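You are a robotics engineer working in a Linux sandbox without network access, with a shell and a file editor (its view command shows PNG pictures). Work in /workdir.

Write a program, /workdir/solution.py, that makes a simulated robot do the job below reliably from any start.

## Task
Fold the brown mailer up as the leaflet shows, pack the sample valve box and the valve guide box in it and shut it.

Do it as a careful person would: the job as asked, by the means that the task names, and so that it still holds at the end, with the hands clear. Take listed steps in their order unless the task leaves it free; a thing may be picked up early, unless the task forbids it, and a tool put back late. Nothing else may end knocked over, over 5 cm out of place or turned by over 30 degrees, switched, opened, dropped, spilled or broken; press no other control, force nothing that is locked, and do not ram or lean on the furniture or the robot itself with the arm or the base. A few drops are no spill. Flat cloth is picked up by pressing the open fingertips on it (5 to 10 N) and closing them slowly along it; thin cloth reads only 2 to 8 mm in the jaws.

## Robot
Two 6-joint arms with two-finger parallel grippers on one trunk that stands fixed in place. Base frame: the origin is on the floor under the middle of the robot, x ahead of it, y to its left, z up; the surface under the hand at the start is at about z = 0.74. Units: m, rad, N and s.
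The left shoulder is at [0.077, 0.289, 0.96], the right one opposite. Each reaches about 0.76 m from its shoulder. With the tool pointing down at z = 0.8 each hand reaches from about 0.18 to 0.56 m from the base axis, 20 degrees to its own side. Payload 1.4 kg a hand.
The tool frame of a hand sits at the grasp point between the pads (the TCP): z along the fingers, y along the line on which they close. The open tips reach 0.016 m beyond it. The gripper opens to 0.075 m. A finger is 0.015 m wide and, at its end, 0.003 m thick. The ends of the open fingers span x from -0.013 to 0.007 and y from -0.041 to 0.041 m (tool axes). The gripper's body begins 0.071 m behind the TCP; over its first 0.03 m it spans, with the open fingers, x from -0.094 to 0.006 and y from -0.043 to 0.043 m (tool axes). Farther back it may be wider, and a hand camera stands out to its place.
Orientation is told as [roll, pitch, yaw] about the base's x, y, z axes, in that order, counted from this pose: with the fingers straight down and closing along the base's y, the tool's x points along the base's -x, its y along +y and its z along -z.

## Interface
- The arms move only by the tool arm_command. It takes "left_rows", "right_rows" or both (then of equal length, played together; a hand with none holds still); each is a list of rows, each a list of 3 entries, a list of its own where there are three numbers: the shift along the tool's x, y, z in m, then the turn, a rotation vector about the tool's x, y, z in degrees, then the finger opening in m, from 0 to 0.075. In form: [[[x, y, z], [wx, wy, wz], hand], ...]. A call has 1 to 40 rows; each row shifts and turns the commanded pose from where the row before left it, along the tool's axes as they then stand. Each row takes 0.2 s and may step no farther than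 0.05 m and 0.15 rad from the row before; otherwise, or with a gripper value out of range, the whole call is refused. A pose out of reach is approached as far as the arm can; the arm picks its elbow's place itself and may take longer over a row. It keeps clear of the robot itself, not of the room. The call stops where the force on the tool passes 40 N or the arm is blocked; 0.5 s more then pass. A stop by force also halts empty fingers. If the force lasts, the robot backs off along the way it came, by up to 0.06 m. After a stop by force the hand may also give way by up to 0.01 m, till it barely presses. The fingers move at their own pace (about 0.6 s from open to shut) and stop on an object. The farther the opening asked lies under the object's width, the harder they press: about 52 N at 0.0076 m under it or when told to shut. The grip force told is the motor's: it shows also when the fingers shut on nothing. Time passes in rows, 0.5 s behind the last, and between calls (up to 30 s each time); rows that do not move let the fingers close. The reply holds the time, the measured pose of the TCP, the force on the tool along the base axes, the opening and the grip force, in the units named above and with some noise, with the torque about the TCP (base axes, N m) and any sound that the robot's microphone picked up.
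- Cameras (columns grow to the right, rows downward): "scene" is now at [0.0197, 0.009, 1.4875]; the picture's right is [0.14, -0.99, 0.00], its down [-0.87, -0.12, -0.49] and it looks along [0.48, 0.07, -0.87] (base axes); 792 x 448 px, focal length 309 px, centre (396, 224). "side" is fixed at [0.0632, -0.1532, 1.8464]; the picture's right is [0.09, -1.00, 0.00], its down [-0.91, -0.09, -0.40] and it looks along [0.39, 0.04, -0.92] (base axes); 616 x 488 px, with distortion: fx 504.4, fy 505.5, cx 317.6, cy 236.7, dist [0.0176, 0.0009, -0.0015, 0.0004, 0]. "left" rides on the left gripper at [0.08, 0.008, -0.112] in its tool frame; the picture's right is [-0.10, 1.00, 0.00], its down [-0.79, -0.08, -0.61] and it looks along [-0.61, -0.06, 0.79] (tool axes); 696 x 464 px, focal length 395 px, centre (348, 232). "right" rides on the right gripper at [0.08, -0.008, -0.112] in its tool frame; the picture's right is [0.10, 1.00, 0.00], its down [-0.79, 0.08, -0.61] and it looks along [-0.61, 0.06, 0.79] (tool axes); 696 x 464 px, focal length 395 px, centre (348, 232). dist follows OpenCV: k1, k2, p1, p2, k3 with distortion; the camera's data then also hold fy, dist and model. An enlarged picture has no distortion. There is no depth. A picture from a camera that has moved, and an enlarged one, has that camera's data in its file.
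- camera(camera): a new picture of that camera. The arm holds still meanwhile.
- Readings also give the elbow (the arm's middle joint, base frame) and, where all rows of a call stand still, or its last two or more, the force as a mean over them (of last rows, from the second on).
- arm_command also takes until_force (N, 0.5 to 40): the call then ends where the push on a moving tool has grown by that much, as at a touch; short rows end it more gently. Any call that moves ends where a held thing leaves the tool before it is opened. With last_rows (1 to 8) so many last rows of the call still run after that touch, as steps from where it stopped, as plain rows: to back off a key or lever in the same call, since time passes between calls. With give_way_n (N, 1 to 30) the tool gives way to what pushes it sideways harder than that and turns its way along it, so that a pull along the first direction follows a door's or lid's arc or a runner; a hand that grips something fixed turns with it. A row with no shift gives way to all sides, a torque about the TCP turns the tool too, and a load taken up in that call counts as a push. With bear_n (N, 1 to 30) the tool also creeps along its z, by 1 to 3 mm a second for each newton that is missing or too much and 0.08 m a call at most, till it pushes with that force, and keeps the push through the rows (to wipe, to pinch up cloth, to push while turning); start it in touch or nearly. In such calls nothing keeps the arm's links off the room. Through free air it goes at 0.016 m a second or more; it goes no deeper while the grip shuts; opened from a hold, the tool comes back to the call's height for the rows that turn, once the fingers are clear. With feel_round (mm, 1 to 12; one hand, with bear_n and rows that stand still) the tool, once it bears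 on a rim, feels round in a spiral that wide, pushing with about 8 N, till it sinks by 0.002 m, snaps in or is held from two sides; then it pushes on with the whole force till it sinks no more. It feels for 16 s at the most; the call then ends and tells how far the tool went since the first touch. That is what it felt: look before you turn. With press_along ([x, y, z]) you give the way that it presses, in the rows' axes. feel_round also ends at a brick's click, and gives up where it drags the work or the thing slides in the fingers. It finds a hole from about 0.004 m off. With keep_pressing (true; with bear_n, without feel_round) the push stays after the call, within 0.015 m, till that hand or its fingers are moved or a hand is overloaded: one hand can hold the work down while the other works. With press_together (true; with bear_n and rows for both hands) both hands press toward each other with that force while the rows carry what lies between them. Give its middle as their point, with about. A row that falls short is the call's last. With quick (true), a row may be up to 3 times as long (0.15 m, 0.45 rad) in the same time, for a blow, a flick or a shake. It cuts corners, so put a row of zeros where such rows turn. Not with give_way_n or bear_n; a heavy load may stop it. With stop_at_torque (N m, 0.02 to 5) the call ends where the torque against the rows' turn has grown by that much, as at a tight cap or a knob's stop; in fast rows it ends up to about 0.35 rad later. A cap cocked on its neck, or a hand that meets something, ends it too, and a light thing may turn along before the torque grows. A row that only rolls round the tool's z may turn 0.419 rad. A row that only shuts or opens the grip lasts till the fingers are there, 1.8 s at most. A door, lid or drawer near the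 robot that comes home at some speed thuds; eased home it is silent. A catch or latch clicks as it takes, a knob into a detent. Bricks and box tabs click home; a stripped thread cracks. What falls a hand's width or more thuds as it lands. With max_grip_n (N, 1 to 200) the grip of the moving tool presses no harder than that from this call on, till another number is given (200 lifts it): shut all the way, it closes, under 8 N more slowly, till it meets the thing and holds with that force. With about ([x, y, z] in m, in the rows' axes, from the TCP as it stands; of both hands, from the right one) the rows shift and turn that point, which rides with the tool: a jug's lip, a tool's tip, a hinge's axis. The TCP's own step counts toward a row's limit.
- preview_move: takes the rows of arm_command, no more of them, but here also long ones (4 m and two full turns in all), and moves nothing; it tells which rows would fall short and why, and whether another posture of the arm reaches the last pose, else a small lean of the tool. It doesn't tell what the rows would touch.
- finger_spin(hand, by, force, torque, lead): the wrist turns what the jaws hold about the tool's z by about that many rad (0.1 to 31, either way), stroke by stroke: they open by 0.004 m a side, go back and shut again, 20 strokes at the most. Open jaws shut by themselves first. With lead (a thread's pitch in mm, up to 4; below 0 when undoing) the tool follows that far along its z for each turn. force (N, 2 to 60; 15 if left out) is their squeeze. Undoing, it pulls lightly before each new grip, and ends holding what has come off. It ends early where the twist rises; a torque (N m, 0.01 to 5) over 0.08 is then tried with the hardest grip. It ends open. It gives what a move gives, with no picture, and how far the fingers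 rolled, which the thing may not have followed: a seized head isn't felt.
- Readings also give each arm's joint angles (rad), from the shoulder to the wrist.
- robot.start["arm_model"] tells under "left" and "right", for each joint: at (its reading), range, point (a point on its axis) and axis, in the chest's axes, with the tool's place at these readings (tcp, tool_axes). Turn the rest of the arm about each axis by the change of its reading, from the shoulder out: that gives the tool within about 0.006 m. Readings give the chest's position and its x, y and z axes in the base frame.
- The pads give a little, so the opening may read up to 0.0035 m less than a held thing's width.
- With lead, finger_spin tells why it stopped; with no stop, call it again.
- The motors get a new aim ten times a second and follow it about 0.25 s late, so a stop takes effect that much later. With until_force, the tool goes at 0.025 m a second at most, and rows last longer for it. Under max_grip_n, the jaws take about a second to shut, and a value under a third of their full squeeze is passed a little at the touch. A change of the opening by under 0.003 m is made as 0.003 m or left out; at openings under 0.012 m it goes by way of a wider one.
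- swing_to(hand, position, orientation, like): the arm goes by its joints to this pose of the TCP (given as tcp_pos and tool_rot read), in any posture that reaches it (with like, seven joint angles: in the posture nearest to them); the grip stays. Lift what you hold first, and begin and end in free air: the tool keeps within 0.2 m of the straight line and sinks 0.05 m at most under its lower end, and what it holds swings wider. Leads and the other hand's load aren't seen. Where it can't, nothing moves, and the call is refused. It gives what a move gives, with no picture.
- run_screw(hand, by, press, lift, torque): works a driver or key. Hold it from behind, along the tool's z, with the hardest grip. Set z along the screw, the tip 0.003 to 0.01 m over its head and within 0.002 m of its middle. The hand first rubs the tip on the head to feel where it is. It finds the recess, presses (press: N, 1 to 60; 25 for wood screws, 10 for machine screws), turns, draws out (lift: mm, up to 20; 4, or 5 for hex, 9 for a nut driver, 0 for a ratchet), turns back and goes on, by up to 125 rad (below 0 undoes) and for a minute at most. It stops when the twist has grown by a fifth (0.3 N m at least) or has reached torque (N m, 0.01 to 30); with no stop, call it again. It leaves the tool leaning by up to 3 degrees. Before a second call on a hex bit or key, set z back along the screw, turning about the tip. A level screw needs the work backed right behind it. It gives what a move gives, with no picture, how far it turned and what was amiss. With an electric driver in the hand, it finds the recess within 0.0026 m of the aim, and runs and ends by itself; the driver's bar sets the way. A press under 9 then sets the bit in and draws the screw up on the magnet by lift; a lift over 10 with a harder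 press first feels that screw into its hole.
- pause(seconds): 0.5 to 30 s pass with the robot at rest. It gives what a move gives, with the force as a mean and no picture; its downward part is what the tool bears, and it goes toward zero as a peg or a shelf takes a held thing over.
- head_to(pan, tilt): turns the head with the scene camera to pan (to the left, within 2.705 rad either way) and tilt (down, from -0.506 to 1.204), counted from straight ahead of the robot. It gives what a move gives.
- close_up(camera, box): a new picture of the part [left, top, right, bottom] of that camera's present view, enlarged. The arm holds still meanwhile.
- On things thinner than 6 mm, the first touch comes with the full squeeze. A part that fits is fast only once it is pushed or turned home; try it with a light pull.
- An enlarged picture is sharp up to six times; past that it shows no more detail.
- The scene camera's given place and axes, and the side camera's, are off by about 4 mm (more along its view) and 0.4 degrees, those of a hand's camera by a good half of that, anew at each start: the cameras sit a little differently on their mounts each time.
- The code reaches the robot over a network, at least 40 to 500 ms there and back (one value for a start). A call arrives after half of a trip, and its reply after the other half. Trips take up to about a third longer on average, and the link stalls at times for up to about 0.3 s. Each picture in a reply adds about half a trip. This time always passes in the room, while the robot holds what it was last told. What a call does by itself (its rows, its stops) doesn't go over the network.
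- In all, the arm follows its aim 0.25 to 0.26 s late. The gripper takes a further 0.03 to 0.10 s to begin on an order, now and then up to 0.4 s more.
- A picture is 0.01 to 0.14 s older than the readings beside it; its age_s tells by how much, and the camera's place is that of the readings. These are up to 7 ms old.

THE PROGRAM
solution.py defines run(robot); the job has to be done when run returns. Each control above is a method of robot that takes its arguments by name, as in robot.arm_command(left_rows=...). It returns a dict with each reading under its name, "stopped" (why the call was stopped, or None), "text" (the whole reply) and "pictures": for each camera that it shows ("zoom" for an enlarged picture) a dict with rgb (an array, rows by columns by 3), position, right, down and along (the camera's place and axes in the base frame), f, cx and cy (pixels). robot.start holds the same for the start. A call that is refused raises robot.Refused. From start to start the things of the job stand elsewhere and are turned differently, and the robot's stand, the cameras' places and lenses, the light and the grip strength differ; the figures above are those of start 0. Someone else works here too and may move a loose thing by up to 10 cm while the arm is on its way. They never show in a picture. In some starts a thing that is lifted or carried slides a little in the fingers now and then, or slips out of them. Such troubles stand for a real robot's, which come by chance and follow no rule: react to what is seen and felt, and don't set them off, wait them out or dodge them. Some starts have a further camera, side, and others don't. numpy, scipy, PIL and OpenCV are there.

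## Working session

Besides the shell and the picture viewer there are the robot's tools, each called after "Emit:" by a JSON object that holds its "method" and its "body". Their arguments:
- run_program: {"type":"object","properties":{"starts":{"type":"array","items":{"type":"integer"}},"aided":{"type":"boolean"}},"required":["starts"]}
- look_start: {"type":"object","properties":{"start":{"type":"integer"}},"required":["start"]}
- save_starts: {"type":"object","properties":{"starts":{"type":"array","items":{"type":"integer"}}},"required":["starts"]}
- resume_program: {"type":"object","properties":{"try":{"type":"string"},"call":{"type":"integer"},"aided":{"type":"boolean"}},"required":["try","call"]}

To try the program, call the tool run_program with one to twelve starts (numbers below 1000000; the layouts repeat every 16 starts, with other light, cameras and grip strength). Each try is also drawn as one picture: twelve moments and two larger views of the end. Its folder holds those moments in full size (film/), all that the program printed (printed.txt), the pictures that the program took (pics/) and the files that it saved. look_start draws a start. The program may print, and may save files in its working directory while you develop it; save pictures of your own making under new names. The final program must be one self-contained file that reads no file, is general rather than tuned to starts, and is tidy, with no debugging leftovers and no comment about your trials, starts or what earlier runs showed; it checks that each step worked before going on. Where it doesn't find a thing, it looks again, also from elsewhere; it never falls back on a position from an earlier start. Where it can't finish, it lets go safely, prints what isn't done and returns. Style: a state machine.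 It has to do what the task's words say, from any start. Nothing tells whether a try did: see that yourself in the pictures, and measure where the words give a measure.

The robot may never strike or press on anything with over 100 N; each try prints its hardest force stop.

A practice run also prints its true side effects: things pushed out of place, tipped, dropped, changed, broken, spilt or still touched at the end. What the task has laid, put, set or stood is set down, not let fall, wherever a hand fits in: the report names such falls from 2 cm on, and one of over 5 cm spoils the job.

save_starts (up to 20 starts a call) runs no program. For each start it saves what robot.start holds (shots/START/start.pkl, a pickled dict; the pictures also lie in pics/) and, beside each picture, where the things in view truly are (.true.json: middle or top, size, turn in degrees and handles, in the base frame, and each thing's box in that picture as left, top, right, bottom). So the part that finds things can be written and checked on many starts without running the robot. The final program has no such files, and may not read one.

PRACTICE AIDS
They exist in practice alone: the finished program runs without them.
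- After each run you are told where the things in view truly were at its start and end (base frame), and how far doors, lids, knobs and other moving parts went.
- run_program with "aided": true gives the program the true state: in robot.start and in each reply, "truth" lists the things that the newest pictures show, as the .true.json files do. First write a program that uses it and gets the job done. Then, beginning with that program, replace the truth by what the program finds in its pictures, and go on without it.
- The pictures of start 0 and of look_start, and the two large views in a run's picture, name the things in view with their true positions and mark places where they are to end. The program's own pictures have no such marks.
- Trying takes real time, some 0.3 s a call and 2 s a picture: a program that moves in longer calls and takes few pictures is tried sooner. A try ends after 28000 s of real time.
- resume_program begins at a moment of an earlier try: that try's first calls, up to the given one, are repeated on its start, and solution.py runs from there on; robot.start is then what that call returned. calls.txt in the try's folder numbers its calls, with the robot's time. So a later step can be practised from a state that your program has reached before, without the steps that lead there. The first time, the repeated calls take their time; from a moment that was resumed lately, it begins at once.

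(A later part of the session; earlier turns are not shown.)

```bash
cd /workdir; cat job.py
```

```text
# ---------------------------------------------------------------- the hands' work

PARKS = {BLUE: (0.30, 0.465), ORANGE: (0.39, -0.47)}
# A box's place in the tray, where along it the hand holds it, and the degrees by which that leans from the lid and dips its motor side.
BERTHS = {ORANGE: (0.018, 0.0295, 0, 23, 0), BLUE: (-0.001, -0.019, 0.01, 0, 6)}
LEEWAY = 0.028  # how much wider than a box the fingers come down round it
CREASE = 1.1  # N m that it takes to fold a metre of crease
LID = ('L', 'T', 'lW', 'rW')
LID_LEFT = on_table([0.35, 0.02, 0.0])
LID_AWAY = on_table([0.372, 0.008, rad(-91)])
HUB = pose([0, 0.06, 0])
SPOTS = np.array([(x, y, 3) for x, y in symmetric([(195, 0), (125, 0), (115, -88), (115, 88), (105, 185)]) + [(0, -90), (0, 175), (0, 255)]]) / 1000
# The fingertip's way behind an ear: the ear's angle, the spot on the flat blank, and the hand's heading, lean and roll.
EAR_WAYS = {'B': [(-8, 130, 76, 25, 52, 70), (45, 130, 82, 40, 53, 60), (85, 130, 86, 60, 52, 40), (105, 130, 84, 70, 47, 25),
                  (125, 129, 77, 80, 46, 12), (142, 129, 71, 88, 46, 2)],
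            'F': [(-8, 134, 73, 10, 52, 0), (50, 134, 78, 10, 52, 0), (100, 130, 90, 2, 52, 0), (141, 129, 90, -7, 52, 0)]}
# The way of two fingertips that shut the lid: angles of lid and tuck flap, mm from their hinge on each, and the push down and back.
LID_WAY = [(-6, 86, -3, 44, 0, 0), (-3, 104, 13, 44, 2, 0), (2, 116, 22, 42, 4, 0), (16, 117, 28, 40, 4, 0), (30, 117, 32, 38, 4, 0.5),
           (42, 117, 34, 37, 4, 1), (50, 121, 35, 34, 3.3, 1.5), (58, 124, 35, 32, 3.2, 1.5), (66, 122, 35, 29, 3.5, 1.2),
           (67, 121, 35, 28, 3.5, 1), (71, 108, 35, 24, 3.5, 0.5), (73, 85, 35, 24, 3.5, 0), (75, 55, 34, 28, 3.5, 0), (82, 20, 33, 42, 4, 0.5), (90, 8, 33, 45, 9, 1.5)]


def steps(a, b, by):
    return np.linspace(a, b, int(np.ceil(abs(b - a) / by)) + 1)


class Hands(Eyes):
    """What the hands can do to the mailer and the two boxes."""

    def at(self, point, z, y, touch=(0, 0)):
        """A tool pose from a fingertip place in the mailer's axes, in mm."""
        return self.M @ aimed(np.array(point) / 1000, z, y, np.array(touch) / 1000)

    def press(self, spots, force, spot=(0, 0)):
        """Set hovering fingertips down gently at their poses and bear on them."""
        self.move({a: [raised(T, 0.007)] for a, T in spots.items()})
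        self.settle(list(spots), 0.002)
        self.move({a: [raised(T, -0.002), Go(T, None, -force * UP, spot)] for a, T in spots.items()}, 0.022)

    def pin(self, arm, point, z, y, opening=0.07, force=18):
        """Hold the card down with both fingertips."""
        T = max((self.at(point, z, np.multiply(y, flip)) for flip in (1, -1)),
                key=lambda T: self.ease(arm, [T, raised(T, 0.09)], opening))
        self.approach(arm, raised(T, 0.09), opening)
        arm.holding = True
        self.press({arm: T}, force)

    def unpin(self, arm):
        arm.holding = False
        self.move({arm: [arm.goal(), raised(arm.goal(), 0.09)]})

    def stroke(self, arm, points):
        """Poses that lead the shut fingertips over points, as many of them as are in easy reach."""
        best = (0, 0, [])
        blocks = STAND + [self.leaflet] + self.box_blocks()
        for lean, roll in ((3, 0), (3, 1), (3, -1), (18, 1), (18, -1), (32, 1), (32, -1)):
            way = []
            for p in points:
                away = unit((p - [0.06, 0.3 * arm.s, 0]) * [1, 1, 0])
                T = aimed(p, leaning(lean, away), np.cross(UP, away)) @ pose([0, 0, 0], Rz(roll * np.pi / 2))
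                joints = [arm.joints_for(raised(T, h)) for h in (0, 0.05)]
                if p[0] < 0.265 or min(map(slack, joints)) < 0.08 or min(gap(*balls(arm, q, 0), blocks) for q in joints) < 0.005:
                    break
                way.append(T)
            best = max(best, (len(way), -lean, way), key=lambda b: b[:2])
        return best[2]

    def slide_blank(self, goal, weight=6):
        """Bear on the flat blank with both hands, far apart, and slide it towards goal, as far as one stroke gets."""
        places = [between(self.M @ HUB, goal @ HUB, u) @ inv(HUB) for u in np.linspace(0, 1, 13)]
        arms, best = (self.left, self.right), (0, None)
        strokes = [[(spot, self.stroke(arm, [apply(M, spot) for M in places])) for spot in SPOTS] for arm in arms]
        for (one, left), (two, right) in itertools.product(*strokes):
            span, count = min(norm(one - two), 0.32), 0
            for poses in zip(left, right) if span > 0.2 and min(len(left), len(right)) * span > best[0] else ():
                (a, ra), (b, rb) = (balls(arm, arm.joints_for(T), 0) for arm, T in zip(arms, poses))
                if (norm(a[:, None] - b, axis=2) - ra[:, None] - rb).min() < 0.03:
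                    break
                count += 1
            if count > 1 and count * span > best[0]:
                best = (count * span, {self.left: left[:count], self.right: right[:count]})
        if not best[0]:
            raise Stuck('the hands do not reach the flat mailer')
        ways = best[1]
        for arm, way in ways.items():
            self.travel(arm, raised(way[0], 0.04), 0.0)
        self.press({arm: way[0] for arm, way in ways.items()}, weight)
        self.move({arm: [Go(B, None, weight * (0.4 * unit((B - A)[:3, 3] + 1e-9) - UP)) for A, B in zip(way, way[1:])]
                   for arm, way in ways.items()}, 0.08, rest=1)
        self.move({arm: [way[-1], raised(way[-1], 0.05)] for arm, way in ways.items()})

    def wall_grasp(self, x, lean, flip, upright):
        """A tool pose, in the mailer's axes, that has the front wall's top between the fingertips."""
        return frames({'F': upright})['F'] @ aimed([x, -0.101, 0.0015], [np.sin(rad(lean)), np.cos(rad(lean)), 0], UP * flip)

    def pinch(self, arm, T, near):
        self.approach(arm, near, 0.04)
        self.move({arm: [T]})
        self.settle([arm], 0.002)
        arm.holding = True
        self.move({arm: [Go(T, 0.0)]}, rest=5, max_grip_n=35)
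        if abs(arm.width - CARD) > 0.002:
            raise Stuck('the fingers have missed the card')

    def let_go(self, arm, away=None):
        T = arm.goal()
        self.move({arm: [T, Go(T, 0.03)]}, rest=2, max_grip_n=200)
        arm.holding = False
        self.move({arm: [backed(T, 0.05) if away is None else away]})

    def hold_front(self, arm, x=0.05):
        """Hold the mailer down by its upright front wall, from the arm's own side."""
        T, upright = (self.M @ self.wall_grasp(-x * arm.s, 42 * arm.s, arm.s, angle) for angle in (self.angles['F'], 89))
        self.pinch(arm, T, raised(T, 0.045))
        self.move({arm: [Go(upright, None, -4 * UP), Go(upright, None, -12 * UP)]}, 0.05)
        self.angles['F'] = 88

    def turn_tray(self, goal):
        """Take the mailer by its upright front wall and slide it to goal."""
        places, options = [between(self.M, goal, u) for u in np.linspace(0, 1, 9)], []
        for arm, x, lean, flip in itertools.product(self.arms.values(), (-0.06, -0.03, 0.03, 0.06), (0, 15, -15, 30, -30), (1, -1)):
            way = [M @ self.wall_grasp(x, lean, flip, 85) for M in places]
            ease = self.ease(arm, way + [raised(way[0], 0.045), raised(way[-1], 0.045)], 0.04)
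            if ease > 0:
                room = min(gap(*(b[10:] for b in balls(arm, arm.joints_for(T), 0)), self.panels(M, LID)) for M, T in zip(places, way))
                options.append((min(ease, 8 * room), arm, way))
        if not options:
            raise Stuck('no hand can turn the mailer')
        _, arm, way = max(options, key=lambda o: o[0])
        self.go_home(self.other(arm))
        self.pinch(arm, way[0], raised(way[0], 0.045))
        self.move({arm: [raised(T, 0.001) for T in way]}, 0.08, rest=2)
        self.M = goal
        self.let_go(arm)

    def ease(self, arm, poses, grip=0.0):
        """How easily the arm takes these poses: under zero, it cannot."""
        joints = [arm.joints_for(T) for T in poses]
        spare = min(map(slack, joints))
        if spare < 0.02:
            return -1.0
        return min(spare - 0.02, 5 * min(gap(*balls(arm, q, grip), STAND + [self.leaflet]) for q in joints))

    def crease(self, hinges, out, length, roll=38, weight=24, squeeze=14):
        """Break a flat flap's crease: one fingertip comes against its edge, the other stands behind the hinge, and the hand rolls."""
        out, wide = np.array([*out, 0.0]), length + 12

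        def hand(hinge, flip, degrees, width, height=0, beyond=0):
            z, y = leaning(degrees, out), leaning(degrees + 90, out)
            return self.at([*hinge, 3 + height] + (beyond - 12) * out, z, y * flip, (0, -flip * width / 2))

        def poses(*where):
            return (hand(*where, -5, wide, 40, 8), hand(*where, -5, wide, 3.5, 8), hand(*where, -5, wide, 3.5, -6), hand(*where, -5, wide),
                    hand(*where, roll, wide - 3), hand(*where, roll, 75), backed(hand(*where, roll, 75, 30), 0.02))

        arm, way, flip = max(((a, poses(h, f), f) for a in self.arms.values() for h in hinges for f in (1, -1)),
                             key=lambda option: self.ease(*option[:2], 0.075))
        outward, outer, inner = self.M[:3, :3] @ out, (0, flip * wide / 2000), (0, -flip * wide / 2000)
        self.approach(arm, way[0], wide / 1000)
        self.press({arm: way[1]}, 1.5, outer)
        self.move({arm: [Go(way[2], None, -1.5 * (UP + outward), outer)]}, 0.03, rest=1)
        shift = pose(outward * (outward @ (arm.tool() - way[3])[:3, 3]))
        down, rolled, end, away = (shift @ T for T in way[3:])
        self.move({arm: [Go(down, None, -3 * UP)]}, 0.03)
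        for degrees in range(5):
            level = between(down, rolled, degrees / (roll + 5))
            self.move({arm: [Go(level, None, -weight * UP, inner)]}, 0.03)
            if np.cross(UP, arm.torque) @ outward < 0.012 * weight:  # the inner fingertip bears its share
                break
        self.move({arm: [Go(level, (wide - 13) / 1000, -weight * UP, inner)]}, rest=3, max_grip_n=squeeze)
        self.move({arm: [Go(rolled, None, -weight * UP, inner)]}, 0.09, rest=4)
        self.move({arm: [Go(end, 0.075, -weight * UP, inner)]}, rest=2, max_grip_n=200)
        self.move({arm: [end, away]})

    def behind(self, panel, angles, point, z, y, force, opening=0.0, spot=(0, 0)):
        """The fingertip pushing on the outer face of a panel, at a point given as on the flat blank."""
        F = frames({**self.angles, **angles})[panel]
        p = apply(F, [point[0] / 1000, point[1] / 1000, -0.002])
        p[2] = max(p[2], 0.002)
        return Go(self.M @ aimed(p, z, y, spot), opening, self.M[:3, :3] @ F[:3, 2] * force, spot)

    def wedge(self, arm, T, out):
        """Slide the fingertips along the bench under a flap's raised edge, to T."""
        out = self.M[:3, :3] @ out
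        self.travel(arm, raised(pose(out * 0.04) @ T, 0.04), 0.0)
        self.press({arm: pose(out * 0.04) @ T}, 1.5)
        for push in (2, 3.5, 5):
            self.move({arm: [Go(T, None, -1.5 * UP - push * out)]}, 0.03)
            if out @ (arm.tool() - T)[:3, 3] < 0.005:
                return
        self.move({arm: [pose(out * 0.04) @ T]}, 0.05)
        raise Stuck('the fingertips do not get under the flap')

    def raise_wall(self, arm, wall, x, arc, hold=12):
        """Push the front or back wall up and well beyond upright; arc lists (degrees, mm from the hinge)."""
        out = Y if wall == 'B' else -Y
        arc = [(a, np.interp(a, *zip(*arc))) for a in np.unique(np.r_[steps(arc[0][0], arc[-1][0], 10), [a for a, r in arc]])]
        way = max(([self.behind(wall, {wall: a}, (x, out[1] * (56.5 + r)), leaning(52, -out), out * flip, CREASE * 180 / r * min(1, a / 15))
                    for a, r in arc] for flip in (1, -1)), key=lambda w: self.ease(arm, [go.pose for go in w]))
        self.wedge(arm, way[0].pose, out)
        self.move({arm: way}, [0.1 if a < 115 else 0.02 for a, _ in arc])  # beyond that, its ears come down on the sides
        self.pause(hold)
        self.move({arm: [backed(way[-1].pose, 0.13)]})
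        self.angles.update({wall: 87, 'l' + wall + 'E': -8, 'r' + wall + 'E': -8})

    def fold_ear(self, arm, wall, hold=11):
        """Push an ear on the arm's side round its upright hinge, well beyond square; low down, so that its wall stays put."""
        side, back, ear = -arm.s, (1 if wall == 'B' else -1), arm.name[0] + wall + 'E'
        table, way = np.array(EAR_WAYS[wall]), []
        for a in steps(table[0, 0], table[-1, 0], 15):
            out, height, heading, lean, roll = (np.interp(a, table[:, 0], column) for column in table.T[1:])
            towards = -side * np.cos(rad(heading)) * X + np.sin(rad(heading)) * Y
            z = leaning(lean, towards)
            way.append(self.behind(ear, {ear: a}, (side * out, back * height), z, turn(z * side * rad(roll)) @ np.cross(UP, towards),
                                   CREASE * 57 / 40 * (a > 0)))
        ready = pose(self.M[:3, :3] @ Y * back * 0.012) @ way[0].pose
        self.travel(arm, pose(self.M[:3, :3] @ [side * 0.04, 0, 0.02]) @ ready, 0.0)
        self.move({arm: [ready]}, 0.07)
        self.settle([arm], 0.002)
        self.move({arm: way})
        self.pause(hold)
        self.move({arm: [go.pose for go in way[:5:-1]] + [raised(backed(way[6].pose, 0.04), 0.03)]})
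        self.angles[ear] = 90

    def stand_back(self, arm):
        """Bring the back wall upright, by a push behind the lid's wing."""
        side, wing = -arm.s, arm.name[0] + 'W'
        towards = -side * np.cos(rad(15)) * X + np.sin(rad(15)) * Y
        way = [self.behind(wing, {'B': a}, (side * 115, 175), leaning(60, towards), side * towards, 0) for a in (56, 70, 82, 94)]
        aside = pose(self.M[:3, :3] @ X * side * 0.05)
        self.travel(arm, aside @ way[0].pose, 0.0)
        self.move({arm: way}, 0.07, rest=3)
        self.move({arm: [way[2].pose, aside @ way[2].pose]})
        self.angles['B'] = 86

    def behind_side(self, arm, outer, rolled, inward, forward, along, opening=0):
        """A fingertip behind the inner wall on the arm's side: angles of the wall and of its roll, the hand's leans, and mm."""
        side, key = -arm.s, arm.name[0]
        R = Rx(rad(forward)) @ Ry(side * rad(inward))
        angles = {key + 'O': outer, key + 'T': rolled / 2, key + 'I': rolled / 2}
        force = CREASE * 110 / (42 if rolled else 112) * min(1, outer / 15)
        return self.behind(key + 'I', angles, (side * np.interp(outer, (20, 90), (208, 205)), along), R @ -UP, R @ -X, force,
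                           opening / 1000, (0.006 * forward / 40, side * opening / 2000))

    def raise_side(self, arm, holder):
        """Tip the tray to get under its flat side, raise that against the ears, and bend its inner half over them."""
        side, held = -arm.s, holder.goal()
        rise = [self.behind_side(arm, a, 0, np.interp(a, (30, 90), (52, 35)), np.interp(a, (20, 90), (0, 25)), -30) for a in steps(0, 90, 10)]
< truncated lines 251-259 >
...self.move({holder: [Go(held, None, -16 * UP)]})
        self.move({arm: rise})
        self.move({arm: over}, 0.08)
        self.move({arm: [self.behind_side(arm, 90, 80, 0, 40, 0, 56)]}, 0.025)

    def catch_side(self, arm):
        """Take a half rolled side wall between the fingers and bring it upright."""
        wall, T = arm.name[0] + 'O', self.behind_side(arm, 90, 90, 0, 40, 0, 62).pose
        way = [self.M @ frames({wall: a})[wall] @ inv(self.M @ frames({wall: 90})[wall]) @ T for a in steps(min(self.angles[wall], 88), 96, 10)]
        self.travel(arm, backed(way[0], 0.06), 0.062)
        self.move({arm: way}, 0.05)

    def roll_side(self, arm):
        """Fold the inner wall down over the ears, between the fingers."""
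        way = [self.behind_side(arm, 90, a, 0, 40, np.interp(a, (80, 155), (0, 20)), opening)
               for a, opening in ((95, 58), (115, 52), (135, 42), (155, 28), (172, 16))]
        self.move({arm: way[:2]}, 0.025)
        self.move({arm: way[2:]}, 0.025)

    def latch(self, arm):
        """Close the fingers on the doubled side wall, so that its tabs stand over their slots, and press it home with the palm."""
        side, key, clicks = -arm.s, arm.name[0], self.clicks
        T, outward = self.M @ aimed([side * 0.089, 0.024, 0.012], leaning(46, Y), -X, (0.006, 0)), self.M[:3, 0] * side
        self.move({arm: [Go(raised(T, 0.012), 0.017)]}, 0.03, rest=2)
        self.move({arm: [Go(T, None, -3 * UP)]}, 0.02, rest=1)
        for opening, push in ((0.013, 5), (0.009, 5), (0.009, 22), (0.0, 22), (0.013, 24),
                              (0.013, 6), (0.008, 6), (0.008, 28), (0.0, 28), (0.013, 30)):
            self.move({arm: [Go(T, opening, 3 * outward - push * UP)]}, 0.03, rest=3)
            if self.clicks > clicks:
                break
        self.move({arm: [Go(T, 0.013, -12 * UP), Go(T, None, -22 * UP)]}, 0.02, rest=2)
        self.move({arm: [raised(T, 0.004), Go(raised(T, 0.004), 0.03)]}, rest=2)
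        self.move({arm: [pose(self.M[:3, :3] @ [0, 0.02, 0.07]) @ T]})
        self.angles.update(zip((key + 'O', key + 'T', key + 'I'), (90, 90, 90) if self.clicks > clicks else (52, 36, 72)))

    def push_round(self, arm, way, free, hold=11):
        """Push a panel round its hinge till it stops, keep it there, and come back.

        The way has a place for each few degrees, the first `free` of them short of the panel. The fingertip's measured
        place tells how far the panel has got and whether the push suffices. The other hand takes the reaction."""
        holder = self.other(arm)
        held, bearing = holder.goal(), holder.wrench[:3]
        tips = [apply(go.pose, [*go.spot, TIP]) for go in way]
        last, at, gain, stalls = len(way) - 1, free, 0.7, 0
        self.move({arm: [go.pose for go in way[:free]]})
        while at < last and stalls < (2 if at > 0.86 * last else 6):
            goal, force = min(at + 4, last), gain * way[at].force
            reaction = Go(held, None, bearing - force, torque=np.cross(apply(held, [0, 0, TIP]) - tips[at], force))
            self.move({arm: [way[goal]._replace(force=force)], holder: [reaction]})
            tip = apply(arm.tool(), [*way[goal].spot, TIP])
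            now = min(range(max(free, at - 6), min(at + 12, last) + 1), key=lambda k: abs(unit(way[k].force) @ (tip - tips[k])))
            gain = np.clip(gain + 0.1 * (goal - 1 - now), 0.5, 1.8)
            at, stalls = max(at, now), (stalls + 1) * (now <= at)
        if at > 0.8 * last:
            self.pause(hold)
        back = way[at:last // 2:-3] or [way[at]]
        self.move({arm: [go.pose for go in back] + [backed(back[-1].pose, 0.06)], holder: [Go(held, None, bearing)]})
        if at <= 0.8 * last:
            raise Stuck('a flap jams')

    def hold_lid(self, arm):
        """Hold the upright lid from the arm's side, across its flat wing."""
        T = self.M @ frames(self.angles)['L'] @ aimed([-arm.s * 0.064, 0.182, 0.0015], [arm.s * 0.9, -0.43, 0], UP * arm.s)
        self.pinch(arm, T, backed(T, 0.09))

    def fold_tuck(self, arm):
        """Push the tuck flap of the upright lid over, well beyond square."""
        side = -arm.s
        way = [self.behind('T', {'T': a}, (side * 15, 273), leaning(35, -side * X), -side * Y, 1.4 * CREASE * 154 / 44, spot=(0.004, 0))
               for a in steps(0, 124, 4)]
        self.travel(arm, backed(way[0].pose, 0.05), 0.0)
        self.push_round(arm, way, 4)
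        self.angles['T'] = 90

    def fold_wing(self, arm):
        """Push the lid's wing on the arm's side round its upright hinge, well beyond square; low down, so that the lid stays up."""
        side, wing, way = -arm.s, arm.name[0] + 'W', []
        for a in steps(-20, 160, 4):
            towards = Rz(-side * rad(np.interp(a, (60, 160), (15, 48)))) @ X * -side
            way.append(self.behind(wing, {wing: a}, (side * 124, 166), leaning(62, towards), side * towards, 1.2 * CREASE * 100 / 42,
                                   spot=(np.interp(a, (20, 160), (0.006, -0.003)), 0)))
        self.travel(arm, pose(self.M[:3, 0] * side * 0.04) @ way[0].pose, 0.0)
        self.push_round(arm, way, 5)
        self.angles[wing] = 90

    def astride_lid(self, arm, lid, tuck, on_lid, on_tuck, down, backwards):
        """One fingertip on the lid and the other on the tuck flap, so many mm from the hinge between them."""
        places, side = frames({'B': 91, 'L': lid, 'T': tuck}), -arm.s
        back = apply(places['L'], [side * 0.015, 0.2291 - on_lid / 1000, 0])
        span = back - apply(places['T'], [side * 0.015, 0.2291 + on_tuck / 1000, 0])
        spot = (0.004, -side * norm(span) / 2)
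        z = np.cross(unit(span), X) - 0.45 * side * X
        return Go(self.M @ aimed(back, z, -side * span, spot), norm(span), self.M[:3, :3] @ [0, backwards, -down], spot)

    def lid_reach(self, arm, M):
        """How much the arm's joints have to spare over the upright lid of the mailer at M."""
        return slack(arm.joints_for(M @ inv(self.M) @ backed(self.astride_lid(arm, *LID_WAY[0]).pose, 0.025)))

    def shut(self, arm):
        """Fold the lid down between two fingertips that keep the tuck flap bent in, so that it enters behind the front wall."""
        lid = self.angles['L']
        rows = [row for row in LID_WAY if row[0] > min(lid, 64)]
        way = [self.astride_lid(arm, *row) for row in ([(lid - 4, min(rows[0][1], self.angles['T']) - 8, 25, 40, 0, 0)] + rows if lid > 15 else LID_WAY)]
        near = [backed(way[0].pose, by) for by in (0.025, 0.02, 0.015, 0.01)]
        self.approach(arm, next((T for T in near if slack(arm.joints_for(T)) > 0.05), near[-1]), way[0].grip)
        self.move({arm: way[:1]})
        self.settle([arm], 0.002)
        self.move({arm: way[1:]}, 0.06, max_grip_n=8)  # in one go: a tuck flap that is kept bent would no longer hold the lid
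        self.pause(10)
        T = arm.goal()
        self.move({arm: [T, raised(T, 0.06)]}, 0.04)
        self.angles.update(L=90, T=90)

    def freedom(self, arm, poses, grip, near=0.0):
        """How easily the arm takes these poses without meeting the folded mailer: under zero, it cannot."""
        ease = self.ease(arm, poses, grip)
        if ease <= 0 or self.is_flat():
            return ease
        walls = self.panels(self.M, list(PANELS)[1:])
        return min(ease, 10 * (near + min(gap(*balls(arm, arm.joints_for(T), grip), walls) for T in poses)))

    def plans(self, arm, name, goals, dips, tilts, along=0):
        """Ways to carry a box: how awkward each is, a grasp across its width in its axes, and one of these poses to set it down in."""
        B, size, plans = self.boxes[name], SIZES[name], []
        for dip, tilt, flip in itertools.product(dips, tilts, (1, -1)):
            R = Rx(rad(tilt)) @ Ry(rad(dip * flip))
            grasp = aimed([along, 0, size[2] / 2 - 0.014 + 0.012 * abs(np.sin(rad(tilt)))], R @ -UP, R @ Y * flip)
            freedom = self.freedom(arm, [B @ grasp, backed(B @ grasp, 0.06)], size[1] + LEEWAY)
            for G in goals if freedom > 0.02 else ():
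                spare = min(freedom, self.ease(arm, [G @ grasp, backed(G @ grasp, 0.08)], 0.05), 0.6)
                if spare > 0.02:
                    plans.append((abs(dip) / 30 + abs(tilt) / 8 - spare, grasp, G))
        return plans

    def take_box(self, arm, name, grasp):
        """Close the fingers on a box, after a last look from just above it. Gives the tool's pose."""
        B, size = self.boxes[name], SIZES[name]
        self.travel(arm, backed(B @ grasp, 0.06), size[1] + LEEWAY)
        self.move({arm: [backed(B @ grasp, 0.028)]}, 0.06)
        seen, share = fit_box(self.hand_view(arm), name, B)
        along, across, askew = flat_of(inv(B) @ seen)
        if share < 0.25 or max(abs(along) / 0.035, abs(across) / 0.015, abs(askew) / 0.25) > 1:
            raise Stuck('the %s is no longer where it was seen' % name)
        T = B @ pose([np.clip(along, -0.006, 0.006), across, 0], Rz(askew)) @ grasp  # from so near, its ends may be out of sight
        self.move({arm: [backed(T, 0.028), T]}, 0.05)
        self.settle([arm], 0.002)
        if arm.tool()[2, 3] > T[2, 3] + 0.005:
            raise Stuck('a finger has come down on the %s' % name)
        self.move({arm: [Go(T, 0.0)]}, rest=7, max_grip_n=12)
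        if abs(arm.width - size[1:]).min() > 0.006:
            raise Stuck('the fingers have missed the %s' % name)
        del self.boxes[name]
        arm.cargo = np.array([[*apply(inv(grasp), X * x), norm(size[1:]) / 2, 0] for x in np.linspace(-0.42, 0.42, 5) * size[0]])
        return T

    def set_down(self, arm, T, check=True):
        """Lower the box in the fingers until it stands, and let go."""
        self.move({arm: [raised(T, 0.015)]}, 0.07)
        self.settle([arm], 0.0015)
        self.move({arm: [raised(T, -0.002)]}, 0.02)
        if check and arm.tool()[2, 3] > T[2, 3] + 0.008:
            raise Stuck('the box does not go down')
        arm.cargo = arm.cargo[:0]
        self.move({arm: [Go(raised(T, -0.001), max(arm.width, 0.034) + 0.009)]}, rest=3, max_grip_n=200)
        self.move({arm: [raised(T, 0.015), raised(backed(T, 0.07), 0.015)]}, [0.04, 0.1])

    def carry(self, arm, name, plans, rise):
        """Carry a box by the easiest plan, coming in so high over its goal; if that goes wrong, put it back."""
        _, grasp, G = min(plans, key=lambda plan: plan[0])
        origin, T = self.take_box(arm, name, grasp), G @ grasp
        over = G @ pose([0, 0, rise]) @ grasp
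        beside = pose(self.M[:3, 0] * -arm.s * 0.23) @ over
        way = [raised(beside, -0.045), beside, over] if rise > 0.05 else [over]
        try:
            self.move({arm: [raised(origin, 0.04)]})
            (self.approach if rise > 0.05 else self.travel)(arm, way[0])
            self.move({arm: way}, 0.09)
            self.set_down(arm, T)
        except (Stuck, self.robot.Refused) as trouble:
            if len(arm.cargo) and 'left the tool' not in str(trouble):
                self.move({arm: [raised(arm.goal(), max(0, over[2, 3] - arm.goal()[2, 3]))]})
                self.travel(arm, raised(origin, 0.04))
                self.set_down(arm, origin, False)
            raise
        self.boxes[name] = raised(on_table(flat_of(G)), SIZES[name][2] / 2)

    def drag_way(self, arm, name, to):
        """Poses from and to which the shut fingertips can slide a box by its top towards a place; None if there are none."""
        top = self.boxes[name][:3, 3] + UP * SIZES[name][2] / 2
        shift = (to - top) * [1, 1, 0]
        shift = pose(shift * min(1, 0.08 / norm(shift)))
        hands = [aimed(top, leaning(lean, self.M[:3, :3] @ Rz(a) @ X), self.M[:3, :3] @ Rz(a + roll) @ Y)
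                 for lean in (0, 15, 30) for a in np.arange(8) * np.pi / 4 for roll in np.arange(4) * np.pi / 2]
        freedom, T = max(((self.freedom(arm, [T, shift @ T, raised(T, 0.07), raised(shift @ T, 0.07)], 0.0, 0.015), T) for T in hands),
                         key=lambda option: option[0])
        return (T, shift @ T) if freedom > 0 else None

    def drag(self, arm, name, way):
        start, end = way
        self.travel(arm, raised(start, 0.07), 0.0)
        self.press({arm: start}, 4)
        self.move({arm: [Go(end, None, 1.5 * unit((end - start)[:3, 3]) - 4 * UP)]}, 0.04, rest=1)
        self.move({arm: [end, raised(end, 0.07)]})
        self.boxes[name] = end @ inv(start) @ self.boxes[name]

    def is_parked(self, name):
        return name in self.boxes and norm(self.boxes[name][:2, 3] - PARKS[name]) < 0.04 and abs(self.boxes[name][0, 0]) < 0.45

    def park(self, arm, name):
        """Set a box aside, lying along the bench if the grasp allows it; where the fingers do not get round it, slide it."""
        self.see_box(name)
        goals = [pose([*PARKS[name], TABLE + SIZES[name][2] / 2], Rz(a)) for a in np.arange(0, 2 * np.pi, np.pi / 8)]
        leans = (0, 15, -15, 30, -30, -45), (0, 12, -12, 24, -24)
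        if plans := self.plans(arm, name, goals[4::8], *leans) or self.plans(arm, name, goals, *leans):
            self.carry(arm, name, plans, 0.04)
        elif way := self.drag_way(arm, name, goals[0][:3, 3]):
            self.drag(arm, name, way)
        else:
            raise Stuck('the %s is out of reach' % name)

    def pack(self, arm, name):
        """Set a box into the tray, clear of the one that is in it, and tipped about its length so that the hand clears the lid."""
        (_, width, height), (x, y, along, tip, dip) = SIZES[name], BERTHS[name]
        for other, B in self.packed.items():
            y = max(y - 0.004, min(y, B[1, 3] - (width + SIZES[other][1]) / 2 - 0.005))
        edge = np.sign(tip) * width / 2
        G = self.M @ pose([x, y - edge, CARD], Rx(rad(tip))) @ pose([0, edge, height / 2])
        ends = (G, along), (G @ pose([0, 0, 0], Rz(np.pi)), -along)
        if plans := [plan for goal, along in ends for plan in self.plans(arm, name, [goal], [dip], [0], along)]:
            self.carry(arm, name, plans, 0.092)
        else:
            self.park(arm, name)

    def withdraw(self):
        """After a step that broke off: stop pushing, open the fingers and draw the hands back, a holding one last."""
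        for arm in sorted(self.arms.values(), key=lambda a: a.holding):
            T, arm.cargo, arm.holding = arm.tool(), arm.cargo[:0], False
            ways = raised(backed(T, 0.06), 0.02), raised(T, 0.07), backed(T, 0.07), pose([0.025, 0, 0.05]) @ T
            ways = sorted((away for away in ways if self.ease(arm, [away]) > -0.1), key=lambda away: self.ease(arm, [away]) < 0.1)
            if ways and stride(T, arm.home(), 0.05, 0.2) > 1:
                self.move({arm: [T, Go(T, min(0.075, max(0.02, arm.width + 0.012)))]}, rest=2, max_grip_n=200)
                for away in ways:
                    with suppress(Stuck):
                        self.move({arm: [away]}, 0.06)
                        break
```

```bash
cd /workdir; cat machine.py; cat eyes.py
```

```text
# ---------------------------------------------------------------- the state machine

# A state: its task in words, the test that it is done, what it does, the hinge angles that may then be seen, and how often to try.
State = namedtuple('State', 'task done act choices tries', defaults=((), 3))
# How a side wall may lie: the angles of its outer wall, its top and its inner wall.
WALL_SHAPES = [(0, 0, 0), (50, 0, 0), (14, 28, 57), (51, 44, 65), (90, 90, 90)]
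LID_SHAPES = [(0, 75), (20, 75), (35, 75), (50, 75), (65, 102), (78, 95), (90, 90)]  # lid and tuck flap


def rivals(name, *angles):
    return [{name: angle} for angle in angles]


class Job(Hands):
    """The job as a row of states. The machine is always in the first state whose result it has not seen."""

    def __init__(self, robot):
        super().__init__(robot)
        self.surveyed, self.tries = False, Counter()

    def states(self):
        left, right, up = self.left, self.right, lambda name, least: self.angles[name] > least
        front, back = rivals('F', 0, 15, 45, 70, 88), rivals('B', 0, 30, 65, 85)
        states = [State('find the mailer and the two boxes', lambda: self.surveyed, self.survey)]

        def for_each(arms, task, done, act, choices=lambda key: (), tries=3):
            states.extend(State(task % arm.name, partial(done, arm.name[0]), partial(act, arm), choices(arm.name[0]), tries) for arm in arms)

        def lessons(task, least, count):
            states.extend(State(task % arm.name, lambda arm=arm: len(self.sights[arm.name]) >= least, partial(self.learn_arm, arm, count))
                          for arm in (left, right))

        lessons('get to know the %s arm', 3, 4)
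        states += [State('put the %s aside' % name, partial(self.is_aside, name), partial(self.park, arm, name), tries=5)
                   for arm, name in ((left, BLUE), (right, ORANGE))]
        states += [State('bring the mailer within reach', self.is_placed, self.place, tries=16)]
        lessons('get to know the %s arm well', 9, 8)
        states += [State('crease the front wall', lambda: up('F', 10), self.crease_front, [front], 5),
                   State('raise the front wall', lambda: up('F', 55), self.raise_front, [front]),
                   State('lift the edge of the tuck flap', lambda: up('T', 10) or up('B', 55), self.crease_tuck, [rivals('T', 0, 18)], 5),
                   State('raise the back wall', lambda: up('B', 55), self.raise_back, [back])]
        for_each((right, left), 'fold in the %s ears', lambda k: up(k + 'FE', 65) and up(k + 'BE', 65), self.fold_ears,
                 lambda k: [rivals(k + ear, -8, 40, 85) for ear in ('FE', 'BE')])
        for_each((right, left), 'roll the %s side wall home', self.is_walled, self.fold_side,
                 lambda k: [[{k + 'O': o, k + 'T': t, k + 'I': i} for o, t, i in WALL_SHAPES]])
        states += [State('pack the %s' % name, lambda name=name: name in self.packed, partial(self.load, arm, name), tries=5)
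                   for arm, name in ((right, ORANGE), (left, BLUE))]
        states += [State('fold the tuck flap', lambda: up('T', 55) or up('L', 30), self.bend_tuck,
                         [rivals('T', 18, 45, 75), rivals('rW', 0, 50, 95)])]
        for_each((right, left), 'fold the %s wing of the lid', lambda k: up(k + 'W', 78), self.bend_wing, lambda k: [rivals(k + 'W', 0, 50, 95)])
        return states + [State('shut the lid', lambda: up('L', 84), partial(self.shut, left),
                               [[{'L': lid, 'T': tuck} for lid, tuck in LID_SHAPES]])]

    def survey(self):
        self.go_home(*sorted(self.arms.values(), key=lambda arm: -abs(arm.goal()[1, 3])))
        self.leaflet = find_leaflet(self.head_view()) or self.leaflet
        self.see_blank()
        for name in SIZES:
            self.see_box(name)
        self.surveyed = True

    def is_aside(self, name):
        return self.is_parked(name) or not self.is_flat()

    def is_walled(self, key):
        return self.angles[key + 'O'] > 80 and self.angles[key + 'T'] > 75

    def is_tray(self):
        return self.is_walled('l') and self.is_walled('r')

    def workplace(self):
        """Where the mailer is worked on; the finished tray stands only so far out that the hand still gets over its lid."""
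        if not self.is_tray():
            return LID_AWAY if self.angles['B'] > 55 else LID_LEFT
        places = [pose(-by * X) @ LID_AWAY for by in steps(0.004, 0.022, 0.002)]
        return next((M for M in places if self.lid_reach(self.left, M) > 0.17), places[-1])

    def is_placed(self):
        if not self.is_tray():
            return stride(self.M, self.workplace(), 0.018, 0.08) < (1 if self.is_flat() or self.angles['B'] > 55 else 1.6)
        near = min(stride(self.M, M, 0.018, 0.08) for M in (self.workplace(), LID_AWAY)) < 1
        return self.angles['L'] > 30 or near and self.lid_reach(self.left, self.M) > (0.0 if self.packed else 0.07)

    def place(self):
        (self.turn_tray if self.angles['F'] > 55 else self.slide_blank)(self.workplace())

    def crease_front(self):
        self.crease([(35, -56.5), (-35, -56.5)], (0, -1), 63)
        self.angles['F'] = 15

    def crease_tuck(self):
        self.crease([(0, 229.1), (30, 229.1), (-30, 229.1)], (0, 1), 56)
        self.angles['T'] = 18

    def raise_front(self):
        self.pin(self.left, (0, 12, 3), leaning(45, -Y), X)
        self.raise_wall(self.right, 'F', 35, [(0, 48), (160, 46)])
        self.go_home(self.right)
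        self.unpin(self.left)

    def raise_back(self):
        self.pin(self.right, (186, 0, 3), leaning(40, Y), X, 0.03)
        self.raise_wall(self.left, 'B', 45, [(0, 208), (80, 205), (100, 55), (160, 50)])
        self.go_home(self.left)
        self.unpin(self.right)

    def fold_ears(self, arm):
        holder = self.other(arm)
        self.hold_front(holder)
        for wall in 'BF':
            if self.angles[arm.name[0] + wall + 'E'] <= 65:
                self.fold_ear(arm, wall)
        self.go_home(arm)
        self.let_go(holder)

    def fold_side(self, arm):
        holder = self.other(arm)
        self.hold_front(holder, 0.03)
        if self.angles['B'] < 85:
            self.stand_back(arm)
        if self.angles[arm.name[0] + 'T'] + self.angles[arm.name[0] + 'I'] < 70:
            self.raise_side(arm, holder)
        else:
            self.catch_side(arm)
        self.roll_side(arm)
        self.latch(arm)
        self.go_home(arm)
        self.let_go(holder)

    def load(self, arm, name):
        self.see_box(name)
        if not self.is_inside(name):
            self.pack(arm, name)
            self.look([])
            self.see_box(name)
        if self.is_inside(name) and not self.is_stowed(name) and (way := self.drag_way(arm, name, apply(self.M, [*BERTHS[name][:2], 0]))):
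            self.stow(arm, name, way)
            self.look([])
            self.see_box(name)
        if self.is_inside(name):
            self.packed[name] = inv(self.M) @ self.boxes.pop(name)

    def is_inside(self, name):
        return all(abs(apply(inv(self.M), self.boxes[name][:3, 3])[:2]) < [0.093, 0.06] - SIZES[name][:2] / 2)

    def is_stowed(self, name):
        """Whether a box in the tray leaves room for the lid's flaps and for the box that is to follow."""
        x, y, _ = apply(inv(self.M) @ self.boxes[name], CORNERS * SIZES[name]).T
        return abs(x).max() < 0.074 and y.min() > (0.0 if name == ORANGE else -0.049)

    def stow(self, arm, name, way):
        holder = self.other(arm)
        self.hold_front(holder, 0.06)
        self.drag(arm, name, way)
        self.go_home(arm)
        self.let_go(holder)

    def bend_tuck(self):
        self.hold_lid(self.left)
        self.fold_tuck(self.right)
        if self.angles['rW'] <= 78:
            self.fold_wing(self.right)
        self.go_home(self.right)
        self.let_go(self.left, backed(self.left.goal(), 0.09))

    def bend_wing(self, arm):
        holder = self.other(arm)
        self.hold_front(holder, 0.01)
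        self.fold_wing(arm)
        self.go_home(arm)
        self.let_go(holder)

    def look(self, choices):
        """Bring the hands out of the way and see how things stand."""
        self.go_home()
        if self.is_flat():
            self.see_blank()
        else:
            loose = ['L' if self.is_tray() else 'B', 'T']
            self.see_mailer(list(choices) + [rivals(name, self.angles[name]) for name in loose if self.angles[name] or name == 'L'])
            if any('L' in group[0] for group in choices):
                self.see_lid(self.left, list(choices) + [rivals('T', 75)])

    def attempt(self, action):
        """Do something; where it breaks off, say why. Tells whether it ran through."""
        try:
            action()
        except (Stuck, self.robot.Refused) as trouble:
            print('  broke off:', trouble)
            return False
        return True

    def step(self, state):
        print(state.task)
        if not self.attempt(state.act):
            self.attempt(self.withdraw)
        return not self.surveyed or any(self.attempt(partial(self.look, state.choices)) for _ in range(2))

    def run(self):
        states = self.states()
        while state := next((s for s in states if not s.done()), None):
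            self.tries[state.task] += 1
            if self.tries[state.task] > state.tries or not self.step(state):
                print('Not done:', '; '.join(s.task for s in states[states.index(state):]))
                return
        print('The mailer is folded, packed and shut.')


def run(robot):
    Job(robot).run()


SIGHT = unit([-0.4, 0, 0.9])  # where a hand's camera looks past the fingers, in the tool's axes


class Eyes(Rig):
    """What is known of the mailer, the two boxes and the leaflet, and the looks that keep it up to date."""

    def __init__(self, robot):
        super().__init__(robot)
        self.M, self.angles = None, dict.fromkeys(PANELS, 0)
        self.boxes, self.packed = {}, {}  # the poses of the boxes on the bench, and of those in the mailer in its axes
        self.mounting, self.pan, self.wide = np.eye(4), None, None
        self.sights = {name: [] for name in SIDE}

    def is_flat(self):
        return not any(self.angles.values())

    def panels(self, M, names):
        """Blocks round some panels of the mailer at M."""
        blocks, places = [], frames(self.angles)
        for name in names:
            low, high = OUTLINES[name].min(0), OUTLINES[name].max(0)
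            blocks.append((M @ places[name] @ pose((low + high) / 2), (high - low) / 2 + 0.002 * UP))
        return blocks

    def box_blocks(self):
        return [(B, SIZES[name] / 2) for name, B in self.boxes.items()]

    def obstacles(self):
        return self.box_blocks() + ([] if self.M is None else self.panels(self.M, PANELS))

    def head_view(self, pan=0.0):
        if pan != self.pan:
            self.take(self.robot.head_to(pan=pan, tilt=1.08))
        self.pan, self.wide = pan, View(self.picture('scene'), self.mounting)
        return self.wide

    def hand_view(self, arm):
        self.pause(0.5)
        view = View(self.picture(arm.name))
        view.place = arm.camera_at(arm.q, arm.way)
        return view

    def enlarged(self, points):
        """An enlarged picture of the head camera that takes in these points."""
        wide = self.wide if self.pan == 0 else self.head_view()
        pixels = wide.pixels(points)
        box = np.clip([pixels.min(0) - 16, pixels.max(0) + 16], 0, wide.shape[::-1]).astype(int)
        return View(self.robot.close_up(camera='scene', box=box.ravel().tolist())['pictures']['zoom'], self.mounting)

    def mailer_view(self, *poses):
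        """An enlarged picture of the mailer, as it was last seen and with each of these sets of angles."""
        places = [frames({**self.angles, **angles}) for angles in ({}, *poses)]
        return self.enlarged(np.vstack([apply(self.M @ place[name], OUTLINES[name]) for place in places for name in PANELS]))

    def search(self, what, find, sure):
        """Look for a thing until it is seen: straight ahead, to both sides, then from each hand."""
        for pan in (0.0, 0.5, -0.5):
            found, score = find(self.head_view(pan))
            if score > sure:
                return found
        for arm in self.arms.values():
            self.travel(arm, pose([0.30, 0.26 * arm.s, 1.0], Ry(-0.15) @ DOWN))
            found, score = find(self.hand_view(arm))
            self.go_home(arm)
            if score > sure:
                return found
        raise Stuck('the %s is not to be seen' % what)

    def see_blank(self):
        """Find the flat blank. As it lies on the bench, it also shows how the head camera sits on its mount."""
        self.M = self.search('flat mailer', find_blank, 0.6)
        view = self.mailer_view()
        seen, _, count = fit_blank(view, inv(view.place) @ self.M, (0.01, 0.02), (20, 12, 8, 6, 4, 3))
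        if count < 100:
            raise Stuck('the edges of the flat mailer are not clear')
        self.M = on_table(flat_of(view.place @ seen))
        self.mounting = self.mounting @ inv(view.place) @ self.M @ inv(seen)

    def see_mailer(self, choices):
        """Measure the mailer's place and the angles that the last step may have changed."""
        for _ in range(3):
            M, angles, astray = fit_mailer(self.mailer_view(*itertools.chain(*choices)), self.M, self.angles, choices)
            if astray < 0.1:
                self.M, self.angles = M, angles
                return
            self.M = self.search('mailer', lambda view: find_mailer(view, M, angles), 0.6)
        raise Stuck('the shape of the mailer is not clear')

    def see_lid(self, arm, choices):
        """Measure the lid from the side, as the head camera looks along a lid that is partly down."""
        towards = self.M[:3, 0] * arm.s
        R = aimed([0, 0, 0], leaning(38, towards), np.cross(UP, towards))[:3, :3]
        self.travel(arm, pose(apply(self.M, UP * 0.08) - R @ (arm.mount[:3, 3] + SIGHT * 0.34), R), 0.075)
        _, angles, astray = fit_mailer(self.hand_view(arm), self.M, self.angles, choices)
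        self.go_home(arm)
        if astray > 0.1:
            raise Stuck('the lid is not clear')
        self.angles = angles

    def approach(self, arm, T, grip=None):
        """Bring a hand next to the mailer, and see that this still lies where it did."""
        self.travel(arm, T, grip)
        if likeness(self.mailer_view())(self.M, self.angles).share > 0.08:
            raise Stuck('the mailer is no longer where it was seen')

    def see_box(self, name):
        def find(view):
            if self.is_flat():  # no card is in the shade, so what is redder than the card is the orange box, blurred with its print
                view.orange |= view.reddish
            return find_box(view, name)
        self.boxes.pop(name, None)
        B = self.search(name, find, 0.35)
        view = self.enlarged(B[:3, 3] + 0.07 * np.array([X, -X, Y, -Y]))
        if not self.is_flat():
            self.tell_apart(view)
        closer, share = fit_box(view, name, B)
        self.boxes[name] = closer if share > 0.3 else B

    def tell_apart(self, view):
        """The front wall may hide part of a box, so its card counts for nothing; a packed box is background, white label and all."""
        front = paint(view, self.M, self.angles) == 1 + list(PANELS).index('F')
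        view.card &= cv2.dilate(front.astype(np.uint8), np.ones((25, 25))) == 0
        for name, place in self.packed.items():
            taken = silhouette(view, name, self.M @ place) & ~hull(view, np.argwhere(view.blue)[:, ::-1])
            view.white, view.bench = view.white & ~taken, view.bench | taken

    def viewpoints(self, arm, count):
        """Tool poses from which the hand's camera sees the flat blank, and that differ much in all joints."""
        chance, found, other = np.random.default_rng(len(self.sights[arm.name])), [], self.other(arm)
        others, blocks = balls(other, other.q, other.width), [BENCH, self.leaflet] + self.obstacles()
        for _ in range(2000):
            z = leaning(chance.uniform(0, 60), Rz(chance.uniform(0, 7)) @ X)
            R = aimed([0, 0, 0], z, Rz(chance.uniform(0, 7)) @ X)[:3, :3]
            target = apply(self.M, [0, 0.03, 0]) + [*chance.uniform(-0.06, 0.06, 2), 0]
            T = pose(target - R @ (arm.mount[:3, 3] + SIGHT * chance.uniform(0.26, 0.34)), R)
            q = arm.joints_for(T)
            if slack(q) > 0.1 and (R @ SIGHT)[2] < -0.6 and self.room(arm, q, 0.075, blocks, others) > 0.03:
                found.append((q, T))
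        chosen = found[:1]
        while len(chosen) < min(count, len(found)):
            chosen.append(max(found, key=lambda f: min(norm((f[0] - c[0]) * [2, 2, 1.5, 1, 1, 0.5]) for c in chosen)))
        return [T for q, T in sorted(chosen, key=lambda c: c[0][5])]

    def learn_arm(self, arm, count):
        """Find the arm's errors from its camera's pictures of the flat blank."""
        sights, M = list(self.sights[arm.name]), self.M
        for T in self.viewpoints(arm, count):
            if self.way_to(arm, T, 0.075):
                self.travel(arm, T, 0.075)
                view = self.hand_view(arm)
                search = ((0.02, 0.07), (40, 28, 18, 10, 6, 4, 4)) if len(sights) < 4 else ((0.01, 0.03), (20, 12, 6, 4, 4))
                seen, weight, points = fit_blank(view, inv(view.place) @ M, *search)
                if points > 60:
                    sights.append((arm.q, arm.way, M, seen, weight))
                    calibrate(arm, sights)
        self.go_home(arm)
        self.see_blank()
        if stride(M, self.M, 0.002, 0.01) > 1:
            calibrate(arm, self.sights[arm.name])
            raise Stuck('the mailer has been moved')
        self.sights[arm.name] = sights
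```

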